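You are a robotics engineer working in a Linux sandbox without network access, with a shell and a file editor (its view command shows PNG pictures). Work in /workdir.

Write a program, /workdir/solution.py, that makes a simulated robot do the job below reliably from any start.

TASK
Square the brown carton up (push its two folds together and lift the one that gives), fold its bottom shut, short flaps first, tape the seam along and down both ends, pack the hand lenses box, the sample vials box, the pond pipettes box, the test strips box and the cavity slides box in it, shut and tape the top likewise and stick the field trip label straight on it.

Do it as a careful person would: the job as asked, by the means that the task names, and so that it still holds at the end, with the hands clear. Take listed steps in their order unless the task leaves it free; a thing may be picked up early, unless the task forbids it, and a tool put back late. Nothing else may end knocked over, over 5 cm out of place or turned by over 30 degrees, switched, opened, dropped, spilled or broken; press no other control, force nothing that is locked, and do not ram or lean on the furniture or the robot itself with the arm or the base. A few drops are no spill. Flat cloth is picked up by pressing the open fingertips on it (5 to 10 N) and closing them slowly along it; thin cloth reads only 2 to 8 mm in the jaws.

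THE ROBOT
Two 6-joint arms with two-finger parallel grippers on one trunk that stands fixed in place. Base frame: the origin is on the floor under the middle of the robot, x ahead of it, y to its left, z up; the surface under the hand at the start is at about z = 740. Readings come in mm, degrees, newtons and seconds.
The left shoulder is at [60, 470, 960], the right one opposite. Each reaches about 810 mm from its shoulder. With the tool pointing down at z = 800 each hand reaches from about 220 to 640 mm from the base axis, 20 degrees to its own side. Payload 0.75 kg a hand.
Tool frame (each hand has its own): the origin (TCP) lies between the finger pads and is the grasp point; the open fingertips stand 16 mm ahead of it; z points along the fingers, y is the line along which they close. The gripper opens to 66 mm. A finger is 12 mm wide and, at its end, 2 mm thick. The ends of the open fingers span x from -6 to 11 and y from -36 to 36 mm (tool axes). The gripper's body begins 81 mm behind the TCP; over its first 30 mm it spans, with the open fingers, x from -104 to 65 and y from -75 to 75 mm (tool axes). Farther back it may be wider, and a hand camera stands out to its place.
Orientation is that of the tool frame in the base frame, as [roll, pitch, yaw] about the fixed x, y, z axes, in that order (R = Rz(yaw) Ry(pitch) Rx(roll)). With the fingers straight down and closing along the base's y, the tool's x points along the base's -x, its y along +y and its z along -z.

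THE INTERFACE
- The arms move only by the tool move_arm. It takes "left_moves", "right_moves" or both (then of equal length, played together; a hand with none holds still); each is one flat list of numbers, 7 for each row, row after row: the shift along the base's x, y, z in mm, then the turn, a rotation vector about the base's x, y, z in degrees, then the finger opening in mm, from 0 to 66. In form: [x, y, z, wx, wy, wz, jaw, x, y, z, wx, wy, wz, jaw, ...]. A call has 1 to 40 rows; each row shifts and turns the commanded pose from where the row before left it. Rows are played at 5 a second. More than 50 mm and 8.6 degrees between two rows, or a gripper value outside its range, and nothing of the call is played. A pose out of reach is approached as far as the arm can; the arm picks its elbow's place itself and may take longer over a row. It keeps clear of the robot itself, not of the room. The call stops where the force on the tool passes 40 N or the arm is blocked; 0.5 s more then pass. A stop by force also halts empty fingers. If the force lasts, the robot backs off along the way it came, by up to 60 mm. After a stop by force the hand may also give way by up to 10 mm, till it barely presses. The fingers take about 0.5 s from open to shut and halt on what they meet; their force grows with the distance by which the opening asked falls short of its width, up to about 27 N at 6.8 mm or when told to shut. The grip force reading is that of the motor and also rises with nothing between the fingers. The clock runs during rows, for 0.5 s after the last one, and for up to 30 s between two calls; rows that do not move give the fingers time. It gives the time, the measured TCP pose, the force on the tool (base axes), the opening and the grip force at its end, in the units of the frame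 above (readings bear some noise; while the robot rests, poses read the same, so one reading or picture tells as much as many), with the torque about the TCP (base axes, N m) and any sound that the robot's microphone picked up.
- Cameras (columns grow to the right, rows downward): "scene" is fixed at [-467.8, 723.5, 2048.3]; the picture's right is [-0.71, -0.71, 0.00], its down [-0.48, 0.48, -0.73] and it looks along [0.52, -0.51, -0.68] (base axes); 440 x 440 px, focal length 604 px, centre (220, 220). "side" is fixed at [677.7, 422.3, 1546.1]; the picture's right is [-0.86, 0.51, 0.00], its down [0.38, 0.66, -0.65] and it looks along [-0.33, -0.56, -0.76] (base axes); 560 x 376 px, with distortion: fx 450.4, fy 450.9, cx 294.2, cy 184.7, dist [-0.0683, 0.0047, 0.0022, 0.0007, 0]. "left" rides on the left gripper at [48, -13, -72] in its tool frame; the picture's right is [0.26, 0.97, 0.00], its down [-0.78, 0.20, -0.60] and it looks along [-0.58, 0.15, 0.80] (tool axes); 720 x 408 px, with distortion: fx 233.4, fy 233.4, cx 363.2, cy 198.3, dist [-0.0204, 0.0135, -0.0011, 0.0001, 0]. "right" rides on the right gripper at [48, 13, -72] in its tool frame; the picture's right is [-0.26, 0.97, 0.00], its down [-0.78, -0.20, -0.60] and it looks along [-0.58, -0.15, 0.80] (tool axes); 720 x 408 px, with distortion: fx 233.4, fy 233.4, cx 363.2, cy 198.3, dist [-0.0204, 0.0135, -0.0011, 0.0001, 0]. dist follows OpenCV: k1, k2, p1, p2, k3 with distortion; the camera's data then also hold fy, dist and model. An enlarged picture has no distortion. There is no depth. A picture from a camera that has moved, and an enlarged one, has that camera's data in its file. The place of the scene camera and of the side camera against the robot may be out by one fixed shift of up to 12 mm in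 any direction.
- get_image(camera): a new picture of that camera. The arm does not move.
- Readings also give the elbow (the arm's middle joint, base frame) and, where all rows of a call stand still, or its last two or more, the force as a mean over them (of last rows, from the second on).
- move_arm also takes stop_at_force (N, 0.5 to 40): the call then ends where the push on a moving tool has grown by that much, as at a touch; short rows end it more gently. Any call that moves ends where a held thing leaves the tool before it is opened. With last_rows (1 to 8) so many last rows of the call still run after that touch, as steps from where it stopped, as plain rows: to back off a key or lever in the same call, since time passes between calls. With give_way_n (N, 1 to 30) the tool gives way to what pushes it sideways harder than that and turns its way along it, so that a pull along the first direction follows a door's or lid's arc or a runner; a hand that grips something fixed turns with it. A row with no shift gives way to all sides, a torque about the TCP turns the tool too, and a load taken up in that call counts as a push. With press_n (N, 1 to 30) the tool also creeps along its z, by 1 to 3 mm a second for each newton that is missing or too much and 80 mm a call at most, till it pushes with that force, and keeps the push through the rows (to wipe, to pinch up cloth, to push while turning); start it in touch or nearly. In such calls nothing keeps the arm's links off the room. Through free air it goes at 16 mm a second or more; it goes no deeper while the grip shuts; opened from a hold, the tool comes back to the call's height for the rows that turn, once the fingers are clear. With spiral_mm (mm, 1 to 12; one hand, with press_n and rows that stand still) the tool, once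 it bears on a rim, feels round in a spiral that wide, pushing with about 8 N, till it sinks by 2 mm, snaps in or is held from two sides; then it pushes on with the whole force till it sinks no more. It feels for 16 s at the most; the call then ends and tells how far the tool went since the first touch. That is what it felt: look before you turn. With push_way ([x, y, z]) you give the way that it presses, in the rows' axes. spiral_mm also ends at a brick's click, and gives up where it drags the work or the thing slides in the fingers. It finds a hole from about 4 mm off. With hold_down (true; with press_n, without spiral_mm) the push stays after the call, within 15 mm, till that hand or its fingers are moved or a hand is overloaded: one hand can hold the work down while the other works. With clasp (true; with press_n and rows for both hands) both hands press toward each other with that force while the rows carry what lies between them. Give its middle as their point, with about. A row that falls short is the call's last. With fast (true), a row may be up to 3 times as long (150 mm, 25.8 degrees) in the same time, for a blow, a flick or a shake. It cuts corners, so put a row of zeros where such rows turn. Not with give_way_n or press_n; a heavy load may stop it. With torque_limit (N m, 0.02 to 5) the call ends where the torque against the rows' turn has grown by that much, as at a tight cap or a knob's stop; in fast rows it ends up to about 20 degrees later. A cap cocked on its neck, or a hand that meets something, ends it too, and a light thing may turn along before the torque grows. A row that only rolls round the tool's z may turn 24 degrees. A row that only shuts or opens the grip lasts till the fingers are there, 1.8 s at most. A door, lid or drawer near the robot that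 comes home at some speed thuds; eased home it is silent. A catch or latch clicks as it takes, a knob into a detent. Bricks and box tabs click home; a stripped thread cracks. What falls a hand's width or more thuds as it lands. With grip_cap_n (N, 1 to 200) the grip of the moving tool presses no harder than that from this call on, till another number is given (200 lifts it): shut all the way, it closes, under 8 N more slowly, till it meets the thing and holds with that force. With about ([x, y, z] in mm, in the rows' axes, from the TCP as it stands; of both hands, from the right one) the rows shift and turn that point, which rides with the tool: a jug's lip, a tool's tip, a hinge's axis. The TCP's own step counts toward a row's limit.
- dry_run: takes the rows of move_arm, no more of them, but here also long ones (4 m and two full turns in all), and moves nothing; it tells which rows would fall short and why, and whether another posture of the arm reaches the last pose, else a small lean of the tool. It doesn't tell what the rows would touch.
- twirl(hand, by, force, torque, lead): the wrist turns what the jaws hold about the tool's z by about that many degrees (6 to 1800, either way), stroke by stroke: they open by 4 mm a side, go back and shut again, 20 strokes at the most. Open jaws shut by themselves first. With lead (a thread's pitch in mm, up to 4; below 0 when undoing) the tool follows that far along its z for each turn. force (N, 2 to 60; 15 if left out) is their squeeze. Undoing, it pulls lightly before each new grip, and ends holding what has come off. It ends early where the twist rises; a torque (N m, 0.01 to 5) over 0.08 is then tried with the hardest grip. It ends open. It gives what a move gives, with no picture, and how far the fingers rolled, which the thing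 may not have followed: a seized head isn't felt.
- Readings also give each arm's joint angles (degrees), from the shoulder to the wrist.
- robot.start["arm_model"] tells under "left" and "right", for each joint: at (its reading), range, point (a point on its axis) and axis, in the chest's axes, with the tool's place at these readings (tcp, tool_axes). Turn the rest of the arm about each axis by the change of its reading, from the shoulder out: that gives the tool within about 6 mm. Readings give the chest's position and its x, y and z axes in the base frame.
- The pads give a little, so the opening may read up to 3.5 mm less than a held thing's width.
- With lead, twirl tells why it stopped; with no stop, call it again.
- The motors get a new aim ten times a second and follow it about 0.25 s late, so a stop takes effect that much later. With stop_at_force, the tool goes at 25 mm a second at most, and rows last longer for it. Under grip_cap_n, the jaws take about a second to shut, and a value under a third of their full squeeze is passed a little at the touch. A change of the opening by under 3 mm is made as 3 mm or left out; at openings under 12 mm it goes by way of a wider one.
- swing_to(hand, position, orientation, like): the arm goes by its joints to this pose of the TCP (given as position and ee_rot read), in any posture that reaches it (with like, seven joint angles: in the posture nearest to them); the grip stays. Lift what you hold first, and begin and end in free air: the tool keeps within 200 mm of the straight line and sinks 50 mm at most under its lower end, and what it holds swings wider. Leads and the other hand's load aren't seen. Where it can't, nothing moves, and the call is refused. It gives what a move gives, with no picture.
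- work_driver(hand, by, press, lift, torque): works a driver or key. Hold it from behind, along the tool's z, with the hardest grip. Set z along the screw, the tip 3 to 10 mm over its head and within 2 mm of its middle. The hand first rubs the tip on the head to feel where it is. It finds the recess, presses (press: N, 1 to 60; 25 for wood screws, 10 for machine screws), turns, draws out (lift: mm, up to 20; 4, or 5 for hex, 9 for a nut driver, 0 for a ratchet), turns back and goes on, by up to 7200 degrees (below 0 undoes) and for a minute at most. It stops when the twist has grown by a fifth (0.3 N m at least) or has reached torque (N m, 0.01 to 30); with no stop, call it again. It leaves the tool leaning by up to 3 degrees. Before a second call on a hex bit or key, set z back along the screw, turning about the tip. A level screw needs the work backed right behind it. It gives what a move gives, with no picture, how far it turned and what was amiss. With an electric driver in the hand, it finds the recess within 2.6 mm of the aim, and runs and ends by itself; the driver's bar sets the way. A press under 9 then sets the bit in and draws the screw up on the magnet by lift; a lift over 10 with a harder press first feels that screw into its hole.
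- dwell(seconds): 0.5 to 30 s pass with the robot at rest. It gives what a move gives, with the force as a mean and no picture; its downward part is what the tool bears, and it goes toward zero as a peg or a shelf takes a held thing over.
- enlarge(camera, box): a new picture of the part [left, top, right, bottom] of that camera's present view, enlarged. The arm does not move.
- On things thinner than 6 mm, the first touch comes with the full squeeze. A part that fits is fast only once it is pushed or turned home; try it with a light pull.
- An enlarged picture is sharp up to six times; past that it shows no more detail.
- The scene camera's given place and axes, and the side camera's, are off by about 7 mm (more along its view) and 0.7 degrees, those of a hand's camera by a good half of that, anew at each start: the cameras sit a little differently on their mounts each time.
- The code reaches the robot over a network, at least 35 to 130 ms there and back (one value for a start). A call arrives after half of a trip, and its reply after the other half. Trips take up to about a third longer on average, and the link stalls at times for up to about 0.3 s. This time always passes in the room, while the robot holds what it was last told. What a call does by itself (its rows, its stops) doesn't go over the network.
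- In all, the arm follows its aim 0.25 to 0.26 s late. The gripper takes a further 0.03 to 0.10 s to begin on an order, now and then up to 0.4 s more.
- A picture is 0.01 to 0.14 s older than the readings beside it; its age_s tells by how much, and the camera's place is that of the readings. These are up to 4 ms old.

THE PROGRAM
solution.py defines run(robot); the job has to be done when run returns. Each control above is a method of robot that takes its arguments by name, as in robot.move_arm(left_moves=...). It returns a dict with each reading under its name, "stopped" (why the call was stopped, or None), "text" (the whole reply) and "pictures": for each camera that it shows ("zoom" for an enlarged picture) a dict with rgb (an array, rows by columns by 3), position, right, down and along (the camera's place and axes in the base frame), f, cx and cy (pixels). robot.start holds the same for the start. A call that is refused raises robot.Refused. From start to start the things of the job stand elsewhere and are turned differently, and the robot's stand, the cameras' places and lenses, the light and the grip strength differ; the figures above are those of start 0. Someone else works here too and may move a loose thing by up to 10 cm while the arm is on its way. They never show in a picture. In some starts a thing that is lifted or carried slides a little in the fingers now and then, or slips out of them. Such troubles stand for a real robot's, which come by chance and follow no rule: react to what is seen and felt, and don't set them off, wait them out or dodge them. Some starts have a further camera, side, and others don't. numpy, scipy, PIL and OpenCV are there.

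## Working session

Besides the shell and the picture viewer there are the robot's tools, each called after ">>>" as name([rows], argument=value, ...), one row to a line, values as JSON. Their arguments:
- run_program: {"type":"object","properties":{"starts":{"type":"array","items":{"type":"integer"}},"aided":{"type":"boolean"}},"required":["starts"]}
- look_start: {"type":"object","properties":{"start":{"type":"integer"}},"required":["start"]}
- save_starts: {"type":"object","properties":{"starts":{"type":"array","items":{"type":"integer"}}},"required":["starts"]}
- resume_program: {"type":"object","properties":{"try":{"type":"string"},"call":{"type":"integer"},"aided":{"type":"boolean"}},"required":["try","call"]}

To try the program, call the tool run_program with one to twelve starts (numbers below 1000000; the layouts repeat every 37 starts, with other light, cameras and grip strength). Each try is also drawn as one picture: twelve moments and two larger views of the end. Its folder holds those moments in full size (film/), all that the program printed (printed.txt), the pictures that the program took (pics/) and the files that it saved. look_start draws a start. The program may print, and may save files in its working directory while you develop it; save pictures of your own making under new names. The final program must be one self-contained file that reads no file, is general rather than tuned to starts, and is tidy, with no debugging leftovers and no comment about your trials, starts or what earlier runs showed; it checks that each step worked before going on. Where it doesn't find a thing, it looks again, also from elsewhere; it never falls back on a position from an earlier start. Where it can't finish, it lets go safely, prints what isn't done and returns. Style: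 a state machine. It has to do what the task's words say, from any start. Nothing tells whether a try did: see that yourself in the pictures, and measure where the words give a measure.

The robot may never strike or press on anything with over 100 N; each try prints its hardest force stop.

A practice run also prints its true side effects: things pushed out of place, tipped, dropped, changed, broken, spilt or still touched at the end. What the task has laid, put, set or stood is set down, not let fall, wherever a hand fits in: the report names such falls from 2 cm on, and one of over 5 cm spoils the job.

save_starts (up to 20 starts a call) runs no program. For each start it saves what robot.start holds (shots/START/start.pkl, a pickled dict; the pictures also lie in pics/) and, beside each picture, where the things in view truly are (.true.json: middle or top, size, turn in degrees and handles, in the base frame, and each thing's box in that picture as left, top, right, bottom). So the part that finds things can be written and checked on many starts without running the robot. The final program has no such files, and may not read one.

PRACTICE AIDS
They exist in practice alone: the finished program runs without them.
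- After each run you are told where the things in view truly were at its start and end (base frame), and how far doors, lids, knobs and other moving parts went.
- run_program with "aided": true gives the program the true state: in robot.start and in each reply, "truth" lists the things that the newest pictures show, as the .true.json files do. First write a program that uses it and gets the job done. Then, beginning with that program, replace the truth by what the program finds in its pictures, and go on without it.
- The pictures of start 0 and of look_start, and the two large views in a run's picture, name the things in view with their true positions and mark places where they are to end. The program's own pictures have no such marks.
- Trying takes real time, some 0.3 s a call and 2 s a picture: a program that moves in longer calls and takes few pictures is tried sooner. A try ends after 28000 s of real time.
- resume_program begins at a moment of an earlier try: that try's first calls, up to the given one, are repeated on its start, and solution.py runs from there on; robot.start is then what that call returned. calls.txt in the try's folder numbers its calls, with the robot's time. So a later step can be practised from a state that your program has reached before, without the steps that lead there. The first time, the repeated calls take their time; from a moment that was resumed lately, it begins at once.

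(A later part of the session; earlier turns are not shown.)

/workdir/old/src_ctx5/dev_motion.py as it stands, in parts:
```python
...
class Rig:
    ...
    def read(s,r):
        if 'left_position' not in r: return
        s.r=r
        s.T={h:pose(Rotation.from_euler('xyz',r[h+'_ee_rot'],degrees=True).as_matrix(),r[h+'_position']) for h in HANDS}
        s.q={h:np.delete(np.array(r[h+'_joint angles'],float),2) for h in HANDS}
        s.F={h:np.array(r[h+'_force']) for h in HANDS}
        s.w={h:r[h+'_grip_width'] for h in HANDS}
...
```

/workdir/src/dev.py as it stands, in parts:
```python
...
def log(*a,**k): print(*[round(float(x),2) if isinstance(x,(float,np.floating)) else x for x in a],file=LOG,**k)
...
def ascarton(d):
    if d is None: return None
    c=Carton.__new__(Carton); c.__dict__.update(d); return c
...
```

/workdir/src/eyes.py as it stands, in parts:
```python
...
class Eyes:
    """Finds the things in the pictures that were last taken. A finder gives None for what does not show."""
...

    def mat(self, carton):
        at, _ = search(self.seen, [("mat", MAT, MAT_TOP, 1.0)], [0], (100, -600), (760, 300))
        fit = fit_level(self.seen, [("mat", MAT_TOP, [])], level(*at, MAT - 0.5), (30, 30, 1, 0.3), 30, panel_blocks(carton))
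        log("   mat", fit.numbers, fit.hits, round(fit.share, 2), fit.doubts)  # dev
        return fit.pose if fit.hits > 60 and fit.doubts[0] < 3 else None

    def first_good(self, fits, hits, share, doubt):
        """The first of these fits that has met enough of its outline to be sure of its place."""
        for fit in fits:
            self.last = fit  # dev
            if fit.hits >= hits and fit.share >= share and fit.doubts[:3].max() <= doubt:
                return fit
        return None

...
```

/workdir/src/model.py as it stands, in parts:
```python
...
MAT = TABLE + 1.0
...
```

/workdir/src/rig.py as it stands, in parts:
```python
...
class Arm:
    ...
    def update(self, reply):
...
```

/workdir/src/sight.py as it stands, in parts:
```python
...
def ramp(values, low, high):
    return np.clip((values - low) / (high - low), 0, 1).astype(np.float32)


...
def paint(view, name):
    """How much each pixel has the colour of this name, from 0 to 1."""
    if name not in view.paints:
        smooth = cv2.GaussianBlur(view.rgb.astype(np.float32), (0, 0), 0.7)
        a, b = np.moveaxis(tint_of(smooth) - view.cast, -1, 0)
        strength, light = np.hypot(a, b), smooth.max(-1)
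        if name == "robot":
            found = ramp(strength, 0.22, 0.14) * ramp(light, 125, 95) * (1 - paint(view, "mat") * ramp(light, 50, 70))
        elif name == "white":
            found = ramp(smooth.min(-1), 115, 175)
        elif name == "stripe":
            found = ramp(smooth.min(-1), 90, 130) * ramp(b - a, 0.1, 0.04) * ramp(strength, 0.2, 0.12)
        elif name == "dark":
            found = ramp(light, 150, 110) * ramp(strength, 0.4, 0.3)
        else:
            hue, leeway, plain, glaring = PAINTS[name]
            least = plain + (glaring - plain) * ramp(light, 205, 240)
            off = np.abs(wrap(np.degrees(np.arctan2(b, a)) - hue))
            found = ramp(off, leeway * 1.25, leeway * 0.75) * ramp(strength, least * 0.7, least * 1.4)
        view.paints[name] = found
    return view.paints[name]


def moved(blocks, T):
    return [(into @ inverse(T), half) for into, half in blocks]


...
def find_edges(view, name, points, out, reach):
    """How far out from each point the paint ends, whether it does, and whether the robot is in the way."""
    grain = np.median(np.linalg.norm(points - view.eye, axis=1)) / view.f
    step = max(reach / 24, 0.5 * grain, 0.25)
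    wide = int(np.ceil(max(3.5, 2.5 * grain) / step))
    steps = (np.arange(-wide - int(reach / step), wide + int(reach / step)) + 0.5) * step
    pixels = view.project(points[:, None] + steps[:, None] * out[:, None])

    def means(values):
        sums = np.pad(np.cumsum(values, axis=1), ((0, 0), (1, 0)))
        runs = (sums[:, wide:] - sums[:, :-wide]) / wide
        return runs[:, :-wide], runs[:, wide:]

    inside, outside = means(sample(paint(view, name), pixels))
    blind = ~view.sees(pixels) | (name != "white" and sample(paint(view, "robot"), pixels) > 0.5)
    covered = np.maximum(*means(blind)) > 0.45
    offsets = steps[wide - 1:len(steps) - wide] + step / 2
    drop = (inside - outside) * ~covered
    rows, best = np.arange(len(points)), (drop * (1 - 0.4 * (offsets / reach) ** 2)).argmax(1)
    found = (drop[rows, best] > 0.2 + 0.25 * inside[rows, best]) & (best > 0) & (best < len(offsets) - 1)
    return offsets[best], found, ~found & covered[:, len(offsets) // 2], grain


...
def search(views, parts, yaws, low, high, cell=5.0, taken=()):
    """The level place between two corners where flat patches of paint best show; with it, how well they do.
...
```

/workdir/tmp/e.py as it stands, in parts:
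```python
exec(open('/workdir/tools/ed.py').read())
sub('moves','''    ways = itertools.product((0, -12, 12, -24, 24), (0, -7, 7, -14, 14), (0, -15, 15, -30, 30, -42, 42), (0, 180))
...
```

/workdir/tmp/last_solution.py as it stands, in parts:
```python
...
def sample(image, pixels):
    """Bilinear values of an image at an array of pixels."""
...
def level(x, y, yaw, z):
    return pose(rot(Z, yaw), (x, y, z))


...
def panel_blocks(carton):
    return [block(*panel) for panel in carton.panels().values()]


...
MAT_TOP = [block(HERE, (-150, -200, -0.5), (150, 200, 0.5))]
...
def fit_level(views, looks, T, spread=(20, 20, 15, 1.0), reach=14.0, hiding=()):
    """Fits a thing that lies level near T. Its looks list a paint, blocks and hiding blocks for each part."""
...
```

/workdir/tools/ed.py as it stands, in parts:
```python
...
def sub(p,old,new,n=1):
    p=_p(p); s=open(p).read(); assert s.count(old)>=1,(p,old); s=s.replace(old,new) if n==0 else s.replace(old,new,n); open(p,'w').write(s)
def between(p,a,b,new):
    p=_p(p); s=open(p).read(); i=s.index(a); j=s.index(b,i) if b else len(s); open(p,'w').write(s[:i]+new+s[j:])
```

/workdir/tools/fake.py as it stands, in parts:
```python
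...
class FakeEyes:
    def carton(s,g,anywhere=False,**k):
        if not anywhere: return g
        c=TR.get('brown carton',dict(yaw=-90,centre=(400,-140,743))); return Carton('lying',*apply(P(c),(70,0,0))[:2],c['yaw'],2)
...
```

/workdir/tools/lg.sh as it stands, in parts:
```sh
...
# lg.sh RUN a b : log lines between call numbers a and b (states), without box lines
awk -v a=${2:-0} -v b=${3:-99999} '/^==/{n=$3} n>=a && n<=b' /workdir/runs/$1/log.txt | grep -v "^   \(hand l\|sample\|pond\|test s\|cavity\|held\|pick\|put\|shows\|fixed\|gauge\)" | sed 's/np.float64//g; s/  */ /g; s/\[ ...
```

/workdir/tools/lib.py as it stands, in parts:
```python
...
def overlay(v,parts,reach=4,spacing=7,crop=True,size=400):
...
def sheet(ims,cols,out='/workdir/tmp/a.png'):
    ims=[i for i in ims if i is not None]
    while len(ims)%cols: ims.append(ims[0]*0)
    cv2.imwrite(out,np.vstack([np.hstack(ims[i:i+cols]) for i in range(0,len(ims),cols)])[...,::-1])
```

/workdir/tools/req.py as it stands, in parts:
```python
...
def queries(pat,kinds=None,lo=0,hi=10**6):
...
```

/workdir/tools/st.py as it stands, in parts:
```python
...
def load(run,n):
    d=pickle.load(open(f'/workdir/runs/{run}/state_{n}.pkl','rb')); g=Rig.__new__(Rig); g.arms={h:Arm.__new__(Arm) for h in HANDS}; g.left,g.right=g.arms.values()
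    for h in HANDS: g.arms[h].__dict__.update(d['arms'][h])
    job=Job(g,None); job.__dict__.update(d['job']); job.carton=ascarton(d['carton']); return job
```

View /workdir/tmp/b.png

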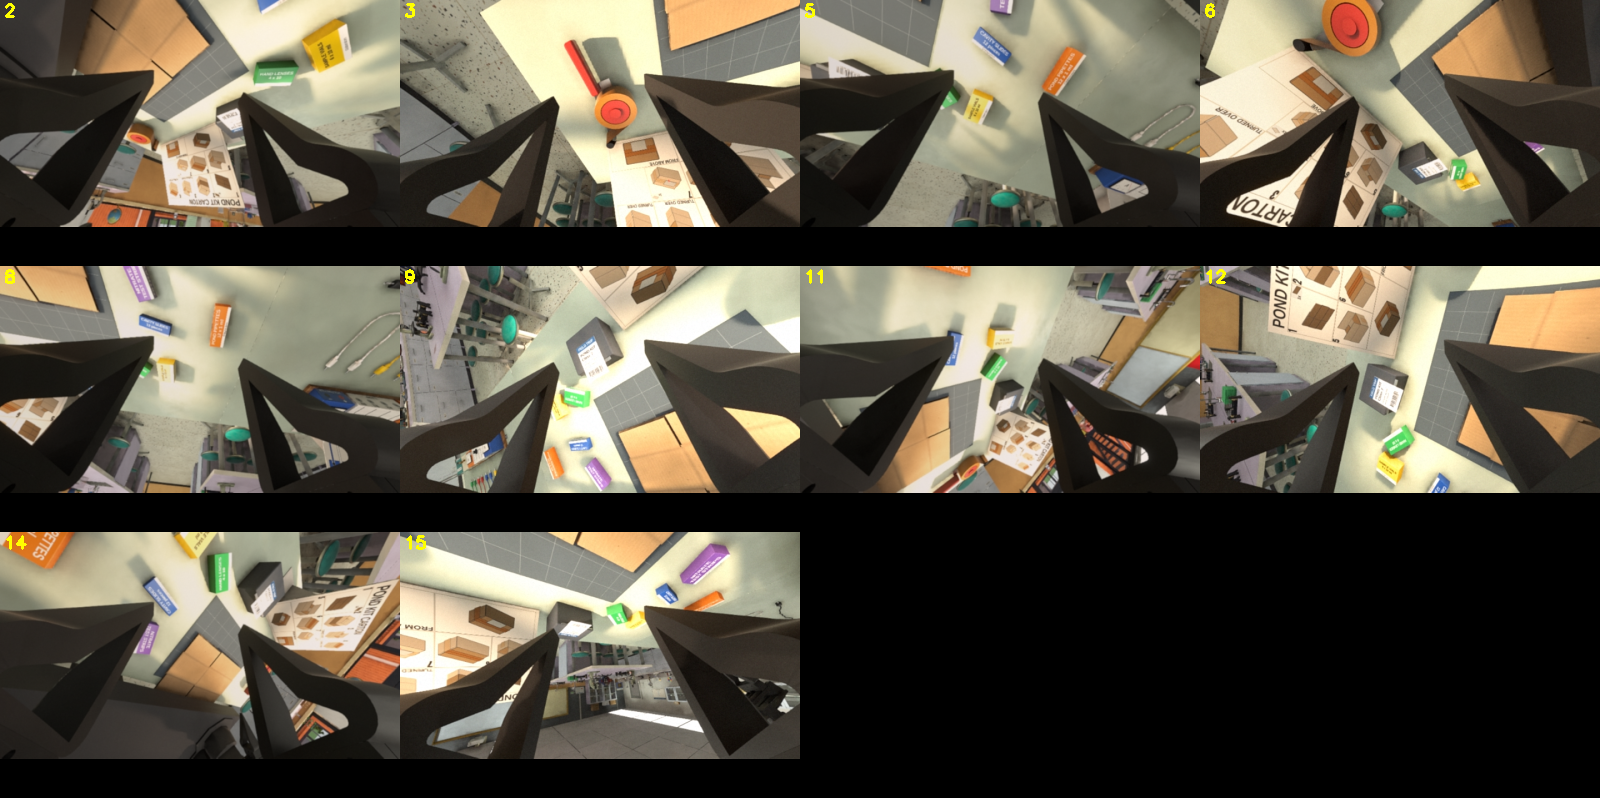

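```bash
cd /workdir; cat tools/lib.py tools/st.py tools/req.py | head -70; python3 - <<'E'
import json,glob,numpy as np
t=json.load(open(glob.glob('/workdir/shots/0/pics/*scene.true.json')[0]))
T=t['things'] if isinstance(t,dict) else t
print([x['name'] for x in T])
E
grep -h -A1 "^   C #32\|^   mat" runs/1[01]*_start*/log.txt | grep "C #32\|mat" | sed 's/  */ /g; s/\[ /[/g' | cut -c1-70 | paste - - | sort -u -k7,7 | head -24
```

```text
import os,glob
_c=os.getcwd(); os.chdir('/tmp')
for _f in ['head','kin','rig','view','room','model','moves','sight','shapes','eyes','worker','job','dev']: exec(compile(open(f'/workdir/src/{_f}.py').read(),f'/workdir/src/{_f}.py','exec'))
os.chdir(_c)
def views(run): return [asview(pickle.load(open(f,'rb'))) for f in sorted(glob.glob(f'/workdir/runs/{run}/pics/v*.pkl'))]
def survey(run,n=36):
    d=pickle.load(open(f'/workdir/runs/{run}/state_{n}.pkl','rb')); V=[v for v in views(run) if v.n<=n and v.hand]
    for v in V: v.correct(d['arms'][v.hand]['offsets'],d['arms'][v.hand]['mount'])
    for h in HANDS:
        c=colour_cast([v for v in V if v.hand==h])
        for v in V:
            if v.hand==h: v.cast=c
    return V,d
COL={'card':(170,120,60),'tape':(255,200,120),'red':(255,0,0),'mat':(60,120,160),'hand lenses':(0,220,0),'sample vials':(255,255,0),'pond pipettes':(255,110,0),'test strips':(190,0,255),'cavity slides':(0,0,255),'robot':(0,0,0),'white':(255,255,255)}
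def classes(v):
    im=np.full(v.rgb.shape,150.)
    for k in ('card','mat','white','robot','pond pipettes','tape','red','hand lenses','sample vials','test strips','cavity slides'):
        a=paint(v,k)[...,None]; im=im*(1-a)+a*COL[k]
    return im.astype('uint8')
def overlay(v,parts,reach=4,spacing=7,crop=True,size=400):
    k=2; im=cv2.resize(v.rgb,None,fx=k,fy=k,interpolation=cv2.INTER_CUBIC); allp=[]
    for name,own,hid in parts:
        _,_,P,out=outline(v,own,hid,spacing)
        if len(P)<3: continue
        off,found,cov,g=find_edges(v,name,P,out,reach); px=(v.project(P)+.5)*k-.5; allp.append(px)
        for p,o,f,c in zip(px,off,found,cov): cv2.circle(im,(int(round(p[0])),int(round(p[1]))),2,(0,255,255) if f and abs(o)<2.2 else (255,255,0) if f else (90,90,255) if c else (255,0,255),-1)
    if not allp: return None
    if crop:
        a=np.vstack(allp); c=(a.min(0)+a.max(0))/2; r=int(np.ptp(a,axis=0).max()/2+30)
        im=cv2.resize(cv2.getRectSubPix(im,(2*r,2*r),tuple(map(float,c))),(size,size),interpolation=cv2.INTER_AREA)
    return im
def sheet(ims,cols,out='/workdir/tmp/a.png'):
    ims=[i for i in ims if i is not None]
    while len(ims)%cols: ims.append(ims[0]*0)
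    cv2.imwrite(out,np.vstack([np.hstack(ims[i:i+cols]) for i in range(0,len(ims),cols)])[...,::-1])
# load(RUN,n) -> job with a fake rig in that state (no robot)
exec(open('/workdir/tools/lib.py').read())
class _R: pass
def load(run,n):
    d=pickle.load(open(f'/workdir/runs/{run}/state_{n}.pkl','rb')); g=Rig.__new__(Rig); g.arms={h:Arm.__new__(Arm) for h in HANDS}; g.left,g.right=g.arms.values()
    for h in HANDS: g.arms[h].__dict__.update(d['arms'][h])
    job=Job(g,None); job.__dict__.update(d['job']); job.carton=ascarton(d['carton']); return job
# replay saved vision queries: req.py 'RUNGLOB' KINDS [a-b]   (import for queries())
import sys; exec(open('/workdir/tools/lib.py').read())
def log(*a,**k):
    if not QUIET: print(*[round(float(x),2) if isinstance(x,(float,np.floating)) else x for x in a])
QUIET=False
class Stub: pass
def queries(pat,kinds=None,lo=0,hi=10**6):
    for run in sorted(glob.glob('/workdir/runs/'+pat)):
        st=sorted(glob.glob(run+'/state_*.pkl'),key=lambda f:int(f.split('_')[-1][:-4]))
        if not st: continue
        d=pickle.load(open(st[-1],'rb')); cache={}
        if 'eyes' not in d: continue
        def view(n):
            if n not in cache:
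                if len(cache)>40: cache.clear()
                v=asview(pickle.load(open(f'{run}/pics/v{n:04d}.pkl','rb'))); cache[n]=v
                if v.hand: v.correct(d['arms'][v.hand]['offsets'],d['arms'][v.hand]['mount']); v.cast=d['eyes']['casts'].get(v.hand,v.cast)
            return cache[n]
        for f in sorted(glob.glob(run+'/pics/q*.pkl'),key=lambda f:[int(x) for x in os.path.basename(f)[1:-4].split('_')]):
            n=int(os.path.basename(f)[1:5]); kind,a,ns,T=pickle.load(open(f,'rb'))
            if (kinds and kind not in kinds) or not lo<=n<=hi: continue
            e=DevEyes.__new__(DevEyes); e.rig=Stub(); e.rig.n=n; e.rig.truth=e.rig.fresh=T; e.seen=[view(k) for k in ns]; e.casts,e.fixes=d['eyes']['casts'],d['eyes']['fixes']
            e.q=lambda kind,*a,e=e:f'#{e.rig.n} '+''.join(v.cam[:2] if not v.hand else v.cam[0].upper() for v in e.seen[-6:])+f' {e.last.hits} {e.last.share:.2f} d{e.last.doubts[:3].max():.1f}'
            e.glance=lambda *a,**k:None; e.look=lambda *a,e=e,**k:e.seen[0]; arm=Stub(); e.rig.right=arm; e.rig.arms={h:arm for h in HANDS}; arm.pose=a[-1] if len(a) else None
            yield os.path.basename(run),n,kind,a,e
def redo(kind,a,e):
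    if kind=='carton': return e.carton(ascarton(a[0]),**a[1])
    if kind=='box': return e.box(*a)
['brown carton', 'hand lenses box', 'brown carton inside', 'sample vials box', 'pond pipettes box', 'test strips box', 'cavity slides box', 'field trip label', 'brown carton back wall', 'brown carton back top flap', 'brown carton front top flap', 'brown carton left wall', 'brown carton left top flap', 'brown carton back bottom flap', 'brown carton front bottom flap', 'brown carton left bottom flap']
 lookout mat left	 mat [295.6 50. -0.1 740.5] 63 0.02 [2.1 30. 1. 0.3]
 lookout mat right	 mat [354.2 50. 0. 740.5] 15 0.01 [2.3 30. 1. 0.3]
 mat [354. -65.1 -0. 740.5] 33 0.01 [1.1 2.3 1. 0.3]	 lookout mat right
 mat [295.7 -51.7 -0. 740.5] 75 0.02 [3.2 2.9 1. 0.3]	!! TROUBLE survey 111 the mat is not to be seen
 mat [298.1 -50.2 -0. 740.5] 93 0.03 [3.2 3. 1. 0.3]	!! TROUBLE survey 53 the mat is not to be seen
 mat [353.1 -159.6 -1.6 739.8] 1616 0.62 [0.3 0.4 0.1 0.2]	 C #32 LRLRLR 2176 0.92 d0.3 ly [420.9 -274.8 -85.2 2. ] [0 0 0 0] | e
 mat [353.3 -159.9 -1.6 739.8] 1677 0.65 [0.3 0.4 0.1 0.2]	 C #324 scsiLRscsi 187 0.06 d2.0 NONE | true [386.2 -5. -26.7 56.6] [-
 mat [447.2 -204.4 0.1 740.1] 2202 0.79 [0.2 0.3 0.1 0.2]	 C #32 LRLRLR 2206 0.98 d0.3 ly [358.3 -199.1 -99.6 2. ] [0 0 0 0] | e
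 mat [409.3 -298.5 0.4 740.8] 2022 0.88 [0.3 0.3 0.1 0.2]	 C #32 LRLRLR 1501 0.96 d0.3 ly [281.8 -240.1 -94.5 2. ] [0 0 0 0] | e
 mat [301.5 -203.6 0. 740.5] 2016 0.91 [0.2 0.3 0.1 0.2]	 C #329 LRscsi 296 0.89 d0.9 bo [305.7 -154.2 -88.4 86.8] [90 90 90 90
 mat [358.6 -256.2 -0.1 741. ] 1298 0.75 [0.3 0.3 0.1 0.2]	 C #324 LRscsi 291 0.89 d1.1 bo [324.9 -132.4 -86.9 86.8] [87 90 71 87
 C #329 scsiLRscsi 225 0.06 d2.0 NONE | true [383.8 -4.8 -11.8 56.6] [	 C #32 LRLRLR 1702 0.98 d0.3 ly [350.6 -325.9 -99.2 2. ] [0 0 0 0] | e
 C #324 LRscsi 377 0.88 d0.7 bo [334.7 -155.6 -88. 86.7] [93 90 90 90]	 C #32 LRLRLR 2617 0.99 d0.3 ly [483.1 -210.8 -75.6 2. ] [0 0 0 0] | e
 C #32 LRLRLR 2577 0.99 d0.3 ly [482.3 -211. -75.7 2. ] [0 0 0 0] | er	 mat [446.8 -205.2 -0. 740.3] 2036 0.73 [0.2 0.3 0.1 0.2]
 C #325 LRscsi 301 0.76 d0.8 up [348.3 -154.7 -92. 87.5] [-1 -2 0 -3] 	 C #32 LRLRLR 1926 0.89 d0.3 ly [376. -266.8 -82.2 2. ] [0 0 0 0] | er
```

```bash
cd /workdir; python3 - <<'E'
import glob,re,json
seen={}
for f in sorted(glob.glob('runs/09[5-9]*/log.txt')+glob.glob('runs/1*/log.txt')):
    t=open(f).read()
    c=re.search(r'C #32 .*?ly \[(.*?)\]',t); m=re.findall(r'   mat \[(.*?)\] (\d+) ([\d.]+)',t)
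    if c and m:
        c=[float(x) for x in c.group(1).split()]; M=[float(x) for x in m[-1][0].split()]
        print(f.split('/')[1],M[:2],m[-1][1:],'carton-mat',round(c[0]-M[0]),round(c[1]-M[1]))
E
python3 - <<'E'
import json,glob,numpy as np
out=[]
for s in range(37):
    T={}
    for f in glob.glob(f'/workdir/shots/{s}/pics/*.true.json'):
        t=json.load(open(f)); t=t['things'] if isinstance(t,dict) else t
        T.update({x['name']:x for x in t})
    c=T['brown carton']; l=T.get('field trip label'); g=T.get('red tape gun')
    out.append((s,np.round(c['centre'][:2]),l and np.round(l['centre'][:2]),g and np.round(g['centre'][:2])))
for o in out[:37]: print(*o,end=' | ')
E
```

```text
098_start16 [447.7, -204.6] ('1815', '0.64') carton-mat 35 -6
098_start24 [353.4, -159.8] ('1647', '0.63') carton-mat 5 -40
098_start3 [409.7, -298.2] ('2028', '0.88') carton-mat -59 -28
098_start30 [393.1, -212.6] ('1771', '0.77') carton-mat -37 -36
101_start16 [446.8, -205.2] ('2036', '0.73') carton-mat 36 -6
101_start24 [353.3, -159.9] ('1677', '0.65') carton-mat 5 -40
101_start3 [409.3, -298.5] ('2022', '0.88') carton-mat -59 -27
101_start5 [301.5, -203.6] ('2016', '0.91') carton-mat -20 -36
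108_start13 [352.3, -253.8] ('1592', '0.75') carton-mat 20 -2
108_start16 [447.2, -204.4] ('2202', '0.79') carton-mat 36 -6
108_start24 [353.1, -159.6] ('1616', '0.62') carton-mat 5 -40
108_start27 [358.6, -256.2] ('1298', '0.75') carton-mat 62 -19
108_start40 [408.3, -299.5] ('2291', '0.81') carton-mat -57 -26
108_start42 [300.4, -204.4] ('2044', '0.91') carton-mat -19 -36
116_start0 [346.0, -256.7] ('1285', '0.74') carton-mat 51 -16
116_start2 [295.6, 50.0] ('63', '0.02') carton-mat -29 -310
116_start22 [347.2, -253.7] ('1955', '0.84') carton-mat -54 -26
116_start28 [399.1, -306.0] ('1813', '0.65') carton-mat -21 -11
116_start31 [402.8, -157.2] ('1106', '0.54') carton-mat 34 -36
116_start35 [345.6, -251.3] ('1874', '0.91') carton-mat 30 -16Traceback (most recent call last):
  File "<stdin>", line 8, in <module>
KeyError: 'brown carton'
```

```bash
cd /workdir; cp -r src old/src_ctx11a; cat tools/ed.py; python3 - <<'E'
exec(open('/workdir/tools/ed.py').read())
sub('sight','''        elif name == "dark":
            found = ramp(light, 150, 110) * ramp(strength, 0.4, 0.3)
''','''        elif name == "dark":
            found = ramp(light, 150, 110) * ramp(strength, 0.4, 0.3)
        elif name == "dim":
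            found = ramp(np.log(smooth[..., :2].mean(-1) + 1), np.log(255), np.log(50))
''')
sub('sight','''(name != "white" and sample(paint(view, "robot"), pixels) > 0.5)''','''(name not in ("white", "dim") and sample(paint(view, "robot"), pixels) > 0.5)''')
between('eyes','    def mat(self, carton):','    def first_good','''    def mat(self, carton):
        """The mat under the flat carton."""
        guesses = [level(carton.x + x, carton.y + 20, 0, MAT - 0.5) for x in (0, -45, 45)]
        fits = [fit_level(self.seen, [("dim", MAT_TOP, [])], T, (30, 30, 1, 0.3), 32, panel_blocks(carton)) for T in guesses]
        for fit in fits: log("   mat", fit.numbers, fit.hits, round(fit.share, 2), fit.doubts)  # dev
        fit = self.first_good(sorted(fits, key=lambda fit: -fit.hits), 100, 0.2, 2.0)
        return fit and fit.pose

''')
E
cat > tmp/m1.py <<'E'
exec(open('/workdir/tools/req.py').read().split("if __name__")[0].split("def redo")[0])
import time
for run in sys.argv[1:]:
    for r,n,kind,a,e in queries(run,['carton'],0,33):
        c=Eyes.carton(e,ascarton(a[0]),**a[1]); print(r); t=time.time(); Eyes.mat(e,c); print('   t',round(time.time()-t,1))
E
python3 tmp/m1.py '116_*' '108_*' 098_start30 101_start5 2>&1 | sed 's/  */ /g' | paste - - - - - | sed 's/mat//g; s/\[0\.[^]]*\]//g' | cut -c1-200
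```

```text
def _p(p): return '/workdir/src/'+p+('' if p.endswith('.py') else '.py')
def sub(p,old,new,n=1):
    p=_p(p); s=open(p).read(); assert s.count(old)>=1,(p,old); s=s.replace(old,new) if n==0 else s.replace(old,new,n); open(p,'w').write(s)
def between(p,a,b,new):
    p=_p(p); s=open(p).read(); i=s.index(a); j=s.index(b,i) if b else len(s); open(p,'w').write(s[:i]+new+s[j:])
116_start0	  [ 385. -255.3 -0.9 740.4] 918 0.22 	  [ 343.6 -254.6 -0.9 740.4] 1211 0.48 	  [ 407.1 -255.6 -0.9 740.4] 853 0.2 	 t 1.0
116_start2	  [ 268.2 -254.4 -0. 740.8] 496 0.14 [3.2 0.4 0.2 0.2]	  [ 250.5 -254.4 0. 740.8] 473 0.14 [3.1 0.4 0.3 0.3]	  [ 324.1 -254.4 -0. 740.9] 528 0.17 [1.8 0.3 0.2 0.2]	 t 1.1
116_start22	  [ 320.7 -251.5 0. 741.1] 859 0.27 	  [ 233.4 -251.7 0.1 740.9] 470 0.23 [2.7 0.5 0.3 0.3]	  [ 349.4 -251.6 -0. 741.1] 1945 0.64 	 t 1.0
116_start28	  [ 400.8 -304.6 -0. 741.5] 2005 0.51 	  [ 359.3 -304.6 -0.2 741.1] 762 0.2 [1.1 0.3 0.1 0.3]	  [ 400.8 -304.6 -0. 741.4] 1974 0.51 	 t 1.1
116_start31	  [ 401.6 -154.4 -0.6 741. ] 1264 0.44 	  [ 401.6 -154.4 -0.6 741. ] 1263 0.44 	  [ 472.2 -155. -0.5 740.8] 578 0.17 [1.2 0.3 0.2 0.3]	 t 1.0
116_start35	  [ 345.6 -250.3 0.1 740. ] 1860 0.61 	  [ 345.6 -250.3 0.1 740. ] 1856 0.61 	  [ 444. -250.3 0.1 740. ] 680 0.21 [1.6 0.3 0.2 0.2]	 t 1.1
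108_start13	  [ 352.8 -252.4 0.3 740.7] 1652 0.47 	  [ 352.8 -252.3 0.3 740.7] 1684 0.48 	  [ 460.9 -251.9 0.1 740.6] 688 0.2 	 t 1.1
108_start16	  [ 445.6 -202.8 -0.1 741.1] 1957 0.51 	  [ 445.5 -202.8 -0.1 741.1] 1993 0.52 	  [ 534.4 -203.2 -0.1 740.7] 630 0.16 [1. 0.3 0.2 0.3]	 t 1.1
108_start24	  [ 354.4 -158.5 -1.2 740.6] 1907 0.51 	  [ 354.4 -158.5 -1.2 740.6] 1852 0.49 	  [ 401.5 -159.3 -1. 740.8] 616 0.18 	 t 1.1
108_start27	  [ 414.3 -253.9 -0.2 740.7] 850 0.21 [1.4 0.3 0.1 0.2]	  [ 355.6 -253.9 -0.1 740.7] 1367 0.54 	  [ 477.4 -254.2 -0.2 740.7] 687 0.21 [1.2 0.3 0.2 0.2]	 t 1.0
108_start40	  [ 339. -297.1 0.4 740.7] 598 0.18 [1.5 0.3 0.2 0.3]	  [ 338.7 -297.1 0.4 740.7] 614 0.19 [1.3 0.3 0.2 0.3]	  [ 411.4 -296.6 0.5 740.8] 1514 0.5 	 t 1.1
108_start42	  [ 303.3 -201.5 0.1 740.5] 1724 0.52 	  [ 266.5 -201.5 0.1 740.6] 551 0.17 [6.3 0.4 0.2 0.2]	  [ 303.3 -201.5 0.1 740.5] 1764 0.54 	 t 1.0
098_start30	  [ 395.8 -209.9 -1.2 741.1] 1822 0.61 	  [ 349.7 -209. -1.2 741.2] 694 0.19 [1.2 0.3 0.2 0.2]	  [ 395.8 -210. -1.2 741.1] 1818 0.61 	 t 1.1
101_start5	  [ 303.6 -200.9 0.1 740.3] 1988 0.6 	  [ 236.8 -201.2 -0. 740.5] 457 0.24 [30. 0.4 0.2 0.3]	  [ 303.7 -200.9 0.1 740.3] 1989 0.6 	 t 1.0
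```

```bash
cd /workdir; python3 - <<'E'
exec(open('/workdir/tools/ed.py').read())
sub('eyes','for x in (0, -45, 45)]','for x in range(-90, 91, 30)]')
sub('eyes','''        for fit in fits: log("   mat", fit.numbers, fit.hits, round(fit.share, 2), fit.doubts)  # dev
''','')
sub('eyes','''100, 0.2, 2.0)
''','''100, 0.28, 2.0)
        log("   mat", self.last.numbers, self.last.hits, self.last.share, sorted(f.hits for f in fits))  # dev
''')
E
python3 tmp/m1.py '116_*' '108_start27' 2>&1 | sed 's/  */ /g' | paste - - - | cut -c1-200; grep "C #32" runs/116_start2/log.txt; awk '/^==/{n=$3} n>=290' runs/116_start2/log.txt | grep "^==\|TROUBLE\|meet\|fixed" | sed 's/  */ /g; s/(the readings are.*//' | cut -c1-230
```

```text
116_start0	 mat [ 343.5 -254.6 -0.9 740.4] 1211 0.48 [477, 739, 853, 918, 1207, 1208, 1211]	 t 1.6
116_start2	 mat [ 188.2 -254.3 -0. 740.7] 336 0.19 [336, 343, 471, 496, 504, 719, 724]	 t 1.6
116_start22	 mat [ 349.4 -251.6 -0. 741.1] 1968 0.65 [468, 474, 477, 859, 1940, 1945, 1968]	 t 1.6
116_start28	 mat [ 400.8 -304.6 -0.1 741.4] 2046 0.52 [392, 648, 762, 837, 1950, 2005, 2046]	 t 1.7
116_start31	 mat [ 401.6 -154.4 -0.6 741. ] 1312 0.46 [509, 522, 522, 567, 1264, 1268, 1312]	 t 1.7
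116_start35	 mat [ 345.6 -250.3 0.1 740. ] 1889 0.62 [684, 694, 708, 792, 1860, 1866, 1889]	 t 1.7
108_start27	 mat [ 355.5 -253.9 -0.1 740.7] 1369 0.54 [581, 687, 688, 850, 1367, 1367, 1369]	 t 1.6
   C #32 LRLRLR 1158 0.89 d0.4 ly [ 266.9 -260.2  -90.8    2. ] [0 0 0 0] | err [ 3.9 -1.5 -0.2  0. ] [0 0 0 0] 
   C #322 LRLRLR 1187 0.89 d0.3 ly [ 267.3 -260.5  -90.8    2. ] [0 0 0 0] | err [ 4.3 -1.8 -0.2  0. ] [0 0 0 0] 
== survey 290 t464
 fixed scene [ 1.1 -1.3 3.4 1. 7.5 -2.7] 659 0.75 [2.5 2.7 1.6 2.5 1.3 2.9]
 fixed side [-15.7 3.2 0. -8.7 10.4 -3.6] 678 0.71 [1.4 2.2 1.3 1.5 1.3 1.7]
== clear_site 349 t0
== drag_carton 445 t679
== open_carton 456 t0
== stand_bottom_up 480 t0
== brace_carton 496 t0
== fold_short_flaps 511 t0
== fold_near_flap 536 t0
== fold_far_flap 549 t0
== check_flaps 563 t860
== fetch_gun 567 t0
== tape_left_wall 589 t0
== tape_seam 618 t0
== tape_right_wall 626 t941
== put_gun_back 647 t974
== check_tape 656 t0
== turn_upright 666 t0
== splay_flaps 685 t0
== pack_boxes 711 t0
== pack_boxes 751 t0
== pack_boxes 793 t0
== pack_boxes 832 t0
== pack_boxes 872 t0
== pack_boxes 914 t0
== fold_short_flaps 915 t1390
== fold_near_flap 940 t0
== fold_far_flap 951 t0
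== check_flaps 962 t1469
== fetch_gun 966 t0
== tape_left_wall 988 t0
== tape_seam 1013 t0
1014 t1530 l p[ 288. -109.2 847.1] e[ 2.1 -3.8 23.9] F[-6. 14. 21.] w0.0 left hand out of reach, approached as far as the arm can=row 18 (row 18: the arm would meet the robot's body; short by 3.0 mm and 0.0 degrees)
!! TROUBLE tape_seam 1014 a move fell short: row 18 (row 18: the arm would meet the robot's body; short by 3.0 mm and 0.0 degrees)
== take_stock 1015 t0
== hold_flaps 1038 t1575
== check_flaps 1043 t1584
== fetch_gun 1046 t0
== tape_left_wall 1068 t0
== tape_seam 1093 t0
1094 t1644 l p[ 284.3 -108.5 847. ] e[ 0.7 -5.8 23.6] F[-5. 14. 22.] w0.0 left hand out of reach, approached as far as the arm can=row 18 (row 18: the arm would meet the robot's body; short by 4.0 mm and 0.0 degrees)
!! TROUBLE tape_seam 1094 a move fell short: row 18 (row 18: the arm would meet the robot's body; short by 4.0 mm and 0.0 degrees)
== take_stock 1095 t0
1102 t1660 l p[ 284.9 -109.8 847.1] e[ 0.1 0. -40. ] F[-4. 11. 20.] w0.0 left hand out of reach, approached as far as the arm can=row 1 (row 1: the arm would meet the robot's body; short by 3.0 mm and 0.0 degrees)
== hold_flaps 1118 t1688
== check_flaps 1123 t1697
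== fetch_gun 1126 t0
== tape_left_wall 1148 t0
== tape_seam 1173 t0
== tape_right_wall 1181 t1772
== put_gun_back 1202 t1806
== check_tape 1211 t0
== fetch_label 1221 t0
== lay_label 1243 t0
== press_label 1259 t0
== check_label 1281 t1928
```

```bash
cd /workdir; cat > tmp/m2.py <<'E'
exec(open('/workdir/tools/req.py').read().split("if __name__")[0].split("def redo")[0])
for r,n,kind,a,e in queries('116_start2',['carton'],0,33):
    c=Eyes.carton(e,ascarton(a[0]),**a[1])
    fit=fit_level(e.seen,[("dim",MAT_TOP,[])],level(300,-254,0,740.5),(30,30,1,.3),20,panel_blocks(c)); print(fit.numbers,fit.hits,fit.share)
    parts=[("dim",moved(MAT_TOP,fit.pose),panel_blocks(c))]
    sheet([cv2.resize(overlay(v,parts,crop=False),(540,306)) for v in e.seen[::2] if overlay(v,parts,crop=False) is not None][:9],3)
E
python3 tmp/m2.py; awk '/^==/{n=$3} n>=962 && n<=1015' runs/116_start2/log.txt | grep "C #\|roller" | sed 's/  */ /g' | cut -c1-150
```

```text
[ 295.2 -254.4   -0.   740.8] 493 0.15127339674746854
 C #966 LRscsi 379 0.85 d0.8 up [ 345.6 -151.8 -91.8 87.9] [81 88 83 92] | err [-1.1 -1.7 0.3 0.1] [90 90 90 90] 
 C #997 LRscsi 397 0.82 d0.8 up [ 347. -151.5 -92. 87.8] [90 90 90 90] | err [ 0.4 -1.3 0.1 0.1] [90 90 90 90] 
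 C #1013 LRscsi 370 0.80 d0.8 up [ 347.3 -151.2 -91.8 87.7] [90 90 90 90] | err [ 0.6 -1. 0.3 -0. ] [90 90 90 90] 
 roller -92.1 -3.17 15.82
 C #1030 Lscsi 411 0.91 d1.1 up [ 341.8 -149.4 -94. 87.4] [89 85 82 85] | err [-0.5 -1.3 0.1 -0.3] [90 90 82 90] 
 C #1036 LRscsi 545 0.86 d0.7 up [ 343.9 -148.9 -93.9 87.6] [89 89 85 84] | err [ 1.8 -0.4 0.1 -0.1] [90 90 90 90] 
```

View /workdir/tmp/a.png

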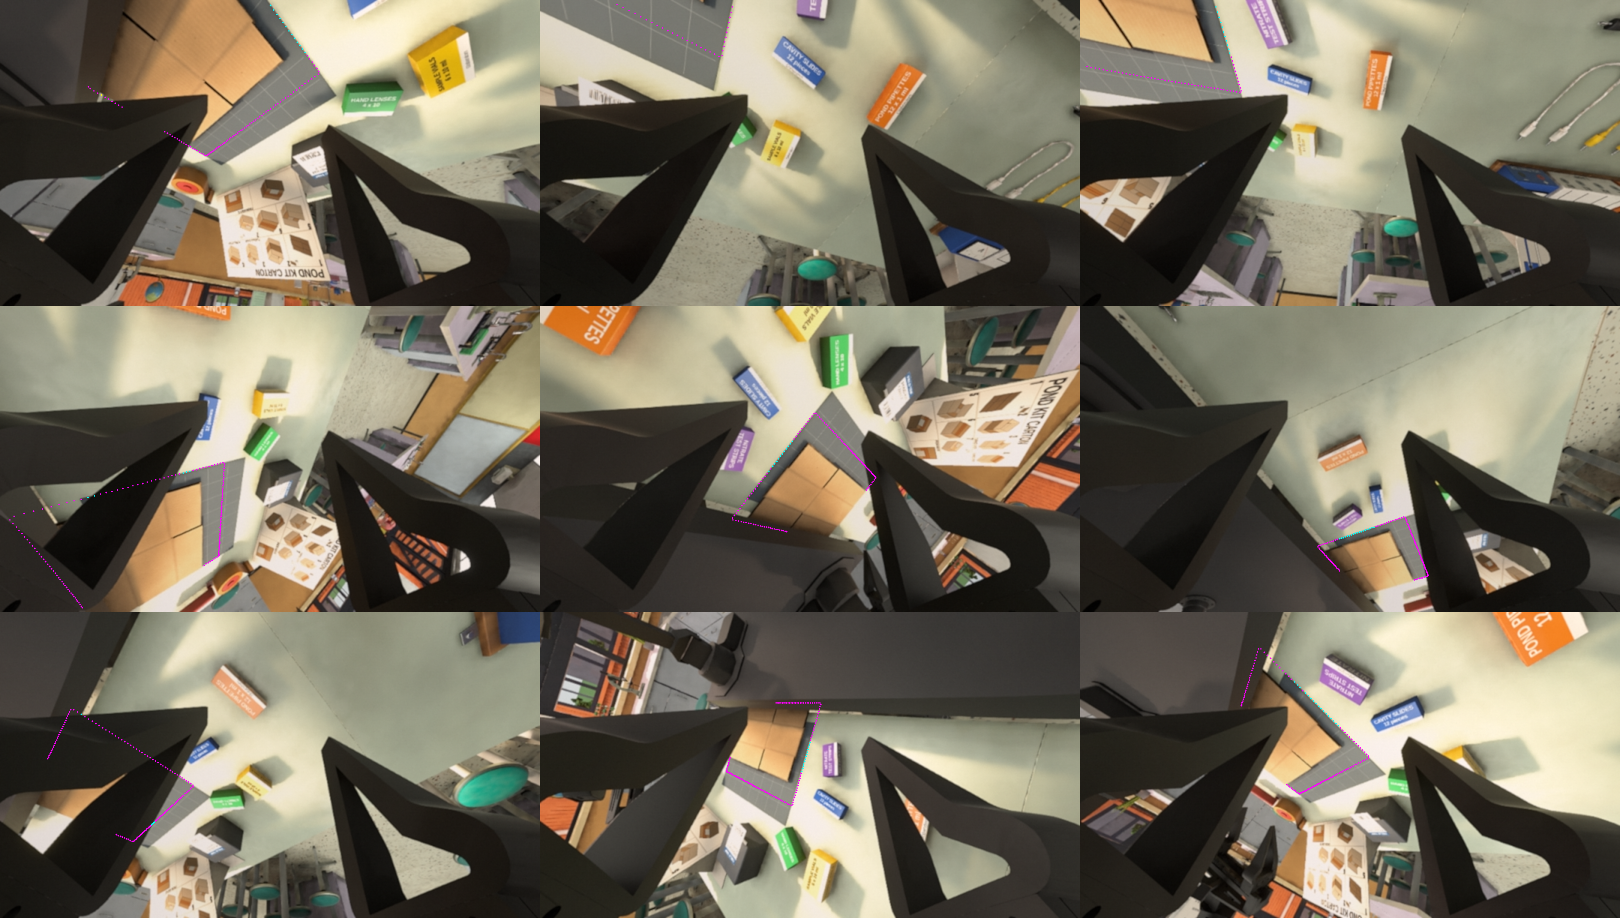

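```bash
cd /workdir; python3 - <<'E'
exec(open('/workdir/tools/ed.py').read())
sub('sight','np.log(255), np.log(50))','np.log(245), np.log(70))')
sub('eyes','''        fit = self.first_good(sorted(fits, key=lambda fit: -fit.hits), 100, 0.28, 2.0)
''','''        fit = self.first_good([max(fits, key=lambda fit: fit.hits)], 100, 0.18, 1.5)
''')
sub('eyes','range(-90, 91, 30)','range(-100, 101, 25)')
E
python3 tmp/m1.py '116_*' '108_*' 2>&1 | sed 's/  */ /g' | paste - - - | cut -c1-200
```

```text
116_start0	 mat [ 343.6 -254.7 -0.8 740.4] 1595 0.63 [472, 746, 789, 912, 962, 975, 1594, 1594, 1595]	 t 1.9
116_start2	 mat [ 354.2 -254.4 -0.1 741.1] 1563 0.49 [378, 382, 388, 628, 629, 873, 1550, 1559, 1563]	 t 1.9
116_start22	 mat [ 349.4 -251.6 -0. 741.1] 2308 0.76 [341, 430, 670, 671, 1009, 1038, 2306, 2306, 2308]	 t 1.9
116_start28	 mat [ 400.7 -304.7 -0.1 741.4] 2551 0.65 [427, 724, 829, 835, 909, 2550, 2551, 2551, 2551]	 t 1.9
116_start31	 mat [ 401.8 -154.5 -0.6 741.1] 1847 0.64 [617, 617, 701, 702, 713, 760, 1842, 1845, 1847]	 t 2.0
116_start35	 mat [ 345.6 -250.1 0.1 739.9] 2091 0.68 [719, 721, 721, 768, 849, 849, 2077, 2078, 2091]	 t 2.0
108_start13	 mat [ 352.7 -252.3 0.3 740.8] 2229 0.63 [709, 816, 818, 818, 1007, 1026, 2228, 2229, 2229]	 t 2.0
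108_start16	 mat [ 445.6 -202.8 -0.1 741.3] 2615 0.68 [708, 879, 882, 883, 956, 1035, 2610, 2614, 2615]	 t 2.1
108_start24	 mat [ 354.4 -158.4 -1.2 740.6] 2651 0.71 [352, 356, 595, 618, 624, 703, 2642, 2643, 2651]	 t 1.9
108_start27	 mat [ 355.7 -253.9 -0.1 740.7] 1771 0.69 [583, 701, 702, 702, 879, 963, 1746, 1762, 1771]	 t 2.0
108_start40	 mat [ 411.3 -296.6 0.5 740.8] 2332 0.77 [405, 488, 772, 774, 836, 2332, 2332, 2332, 2332]	 t 1.9
108_start42	 mat [ 303.2 -201.5 0. 740.5] 2229 0.67 [339, 409, 484, 601, 849, 851, 2228, 2228, 2229]	 t 1.8
```

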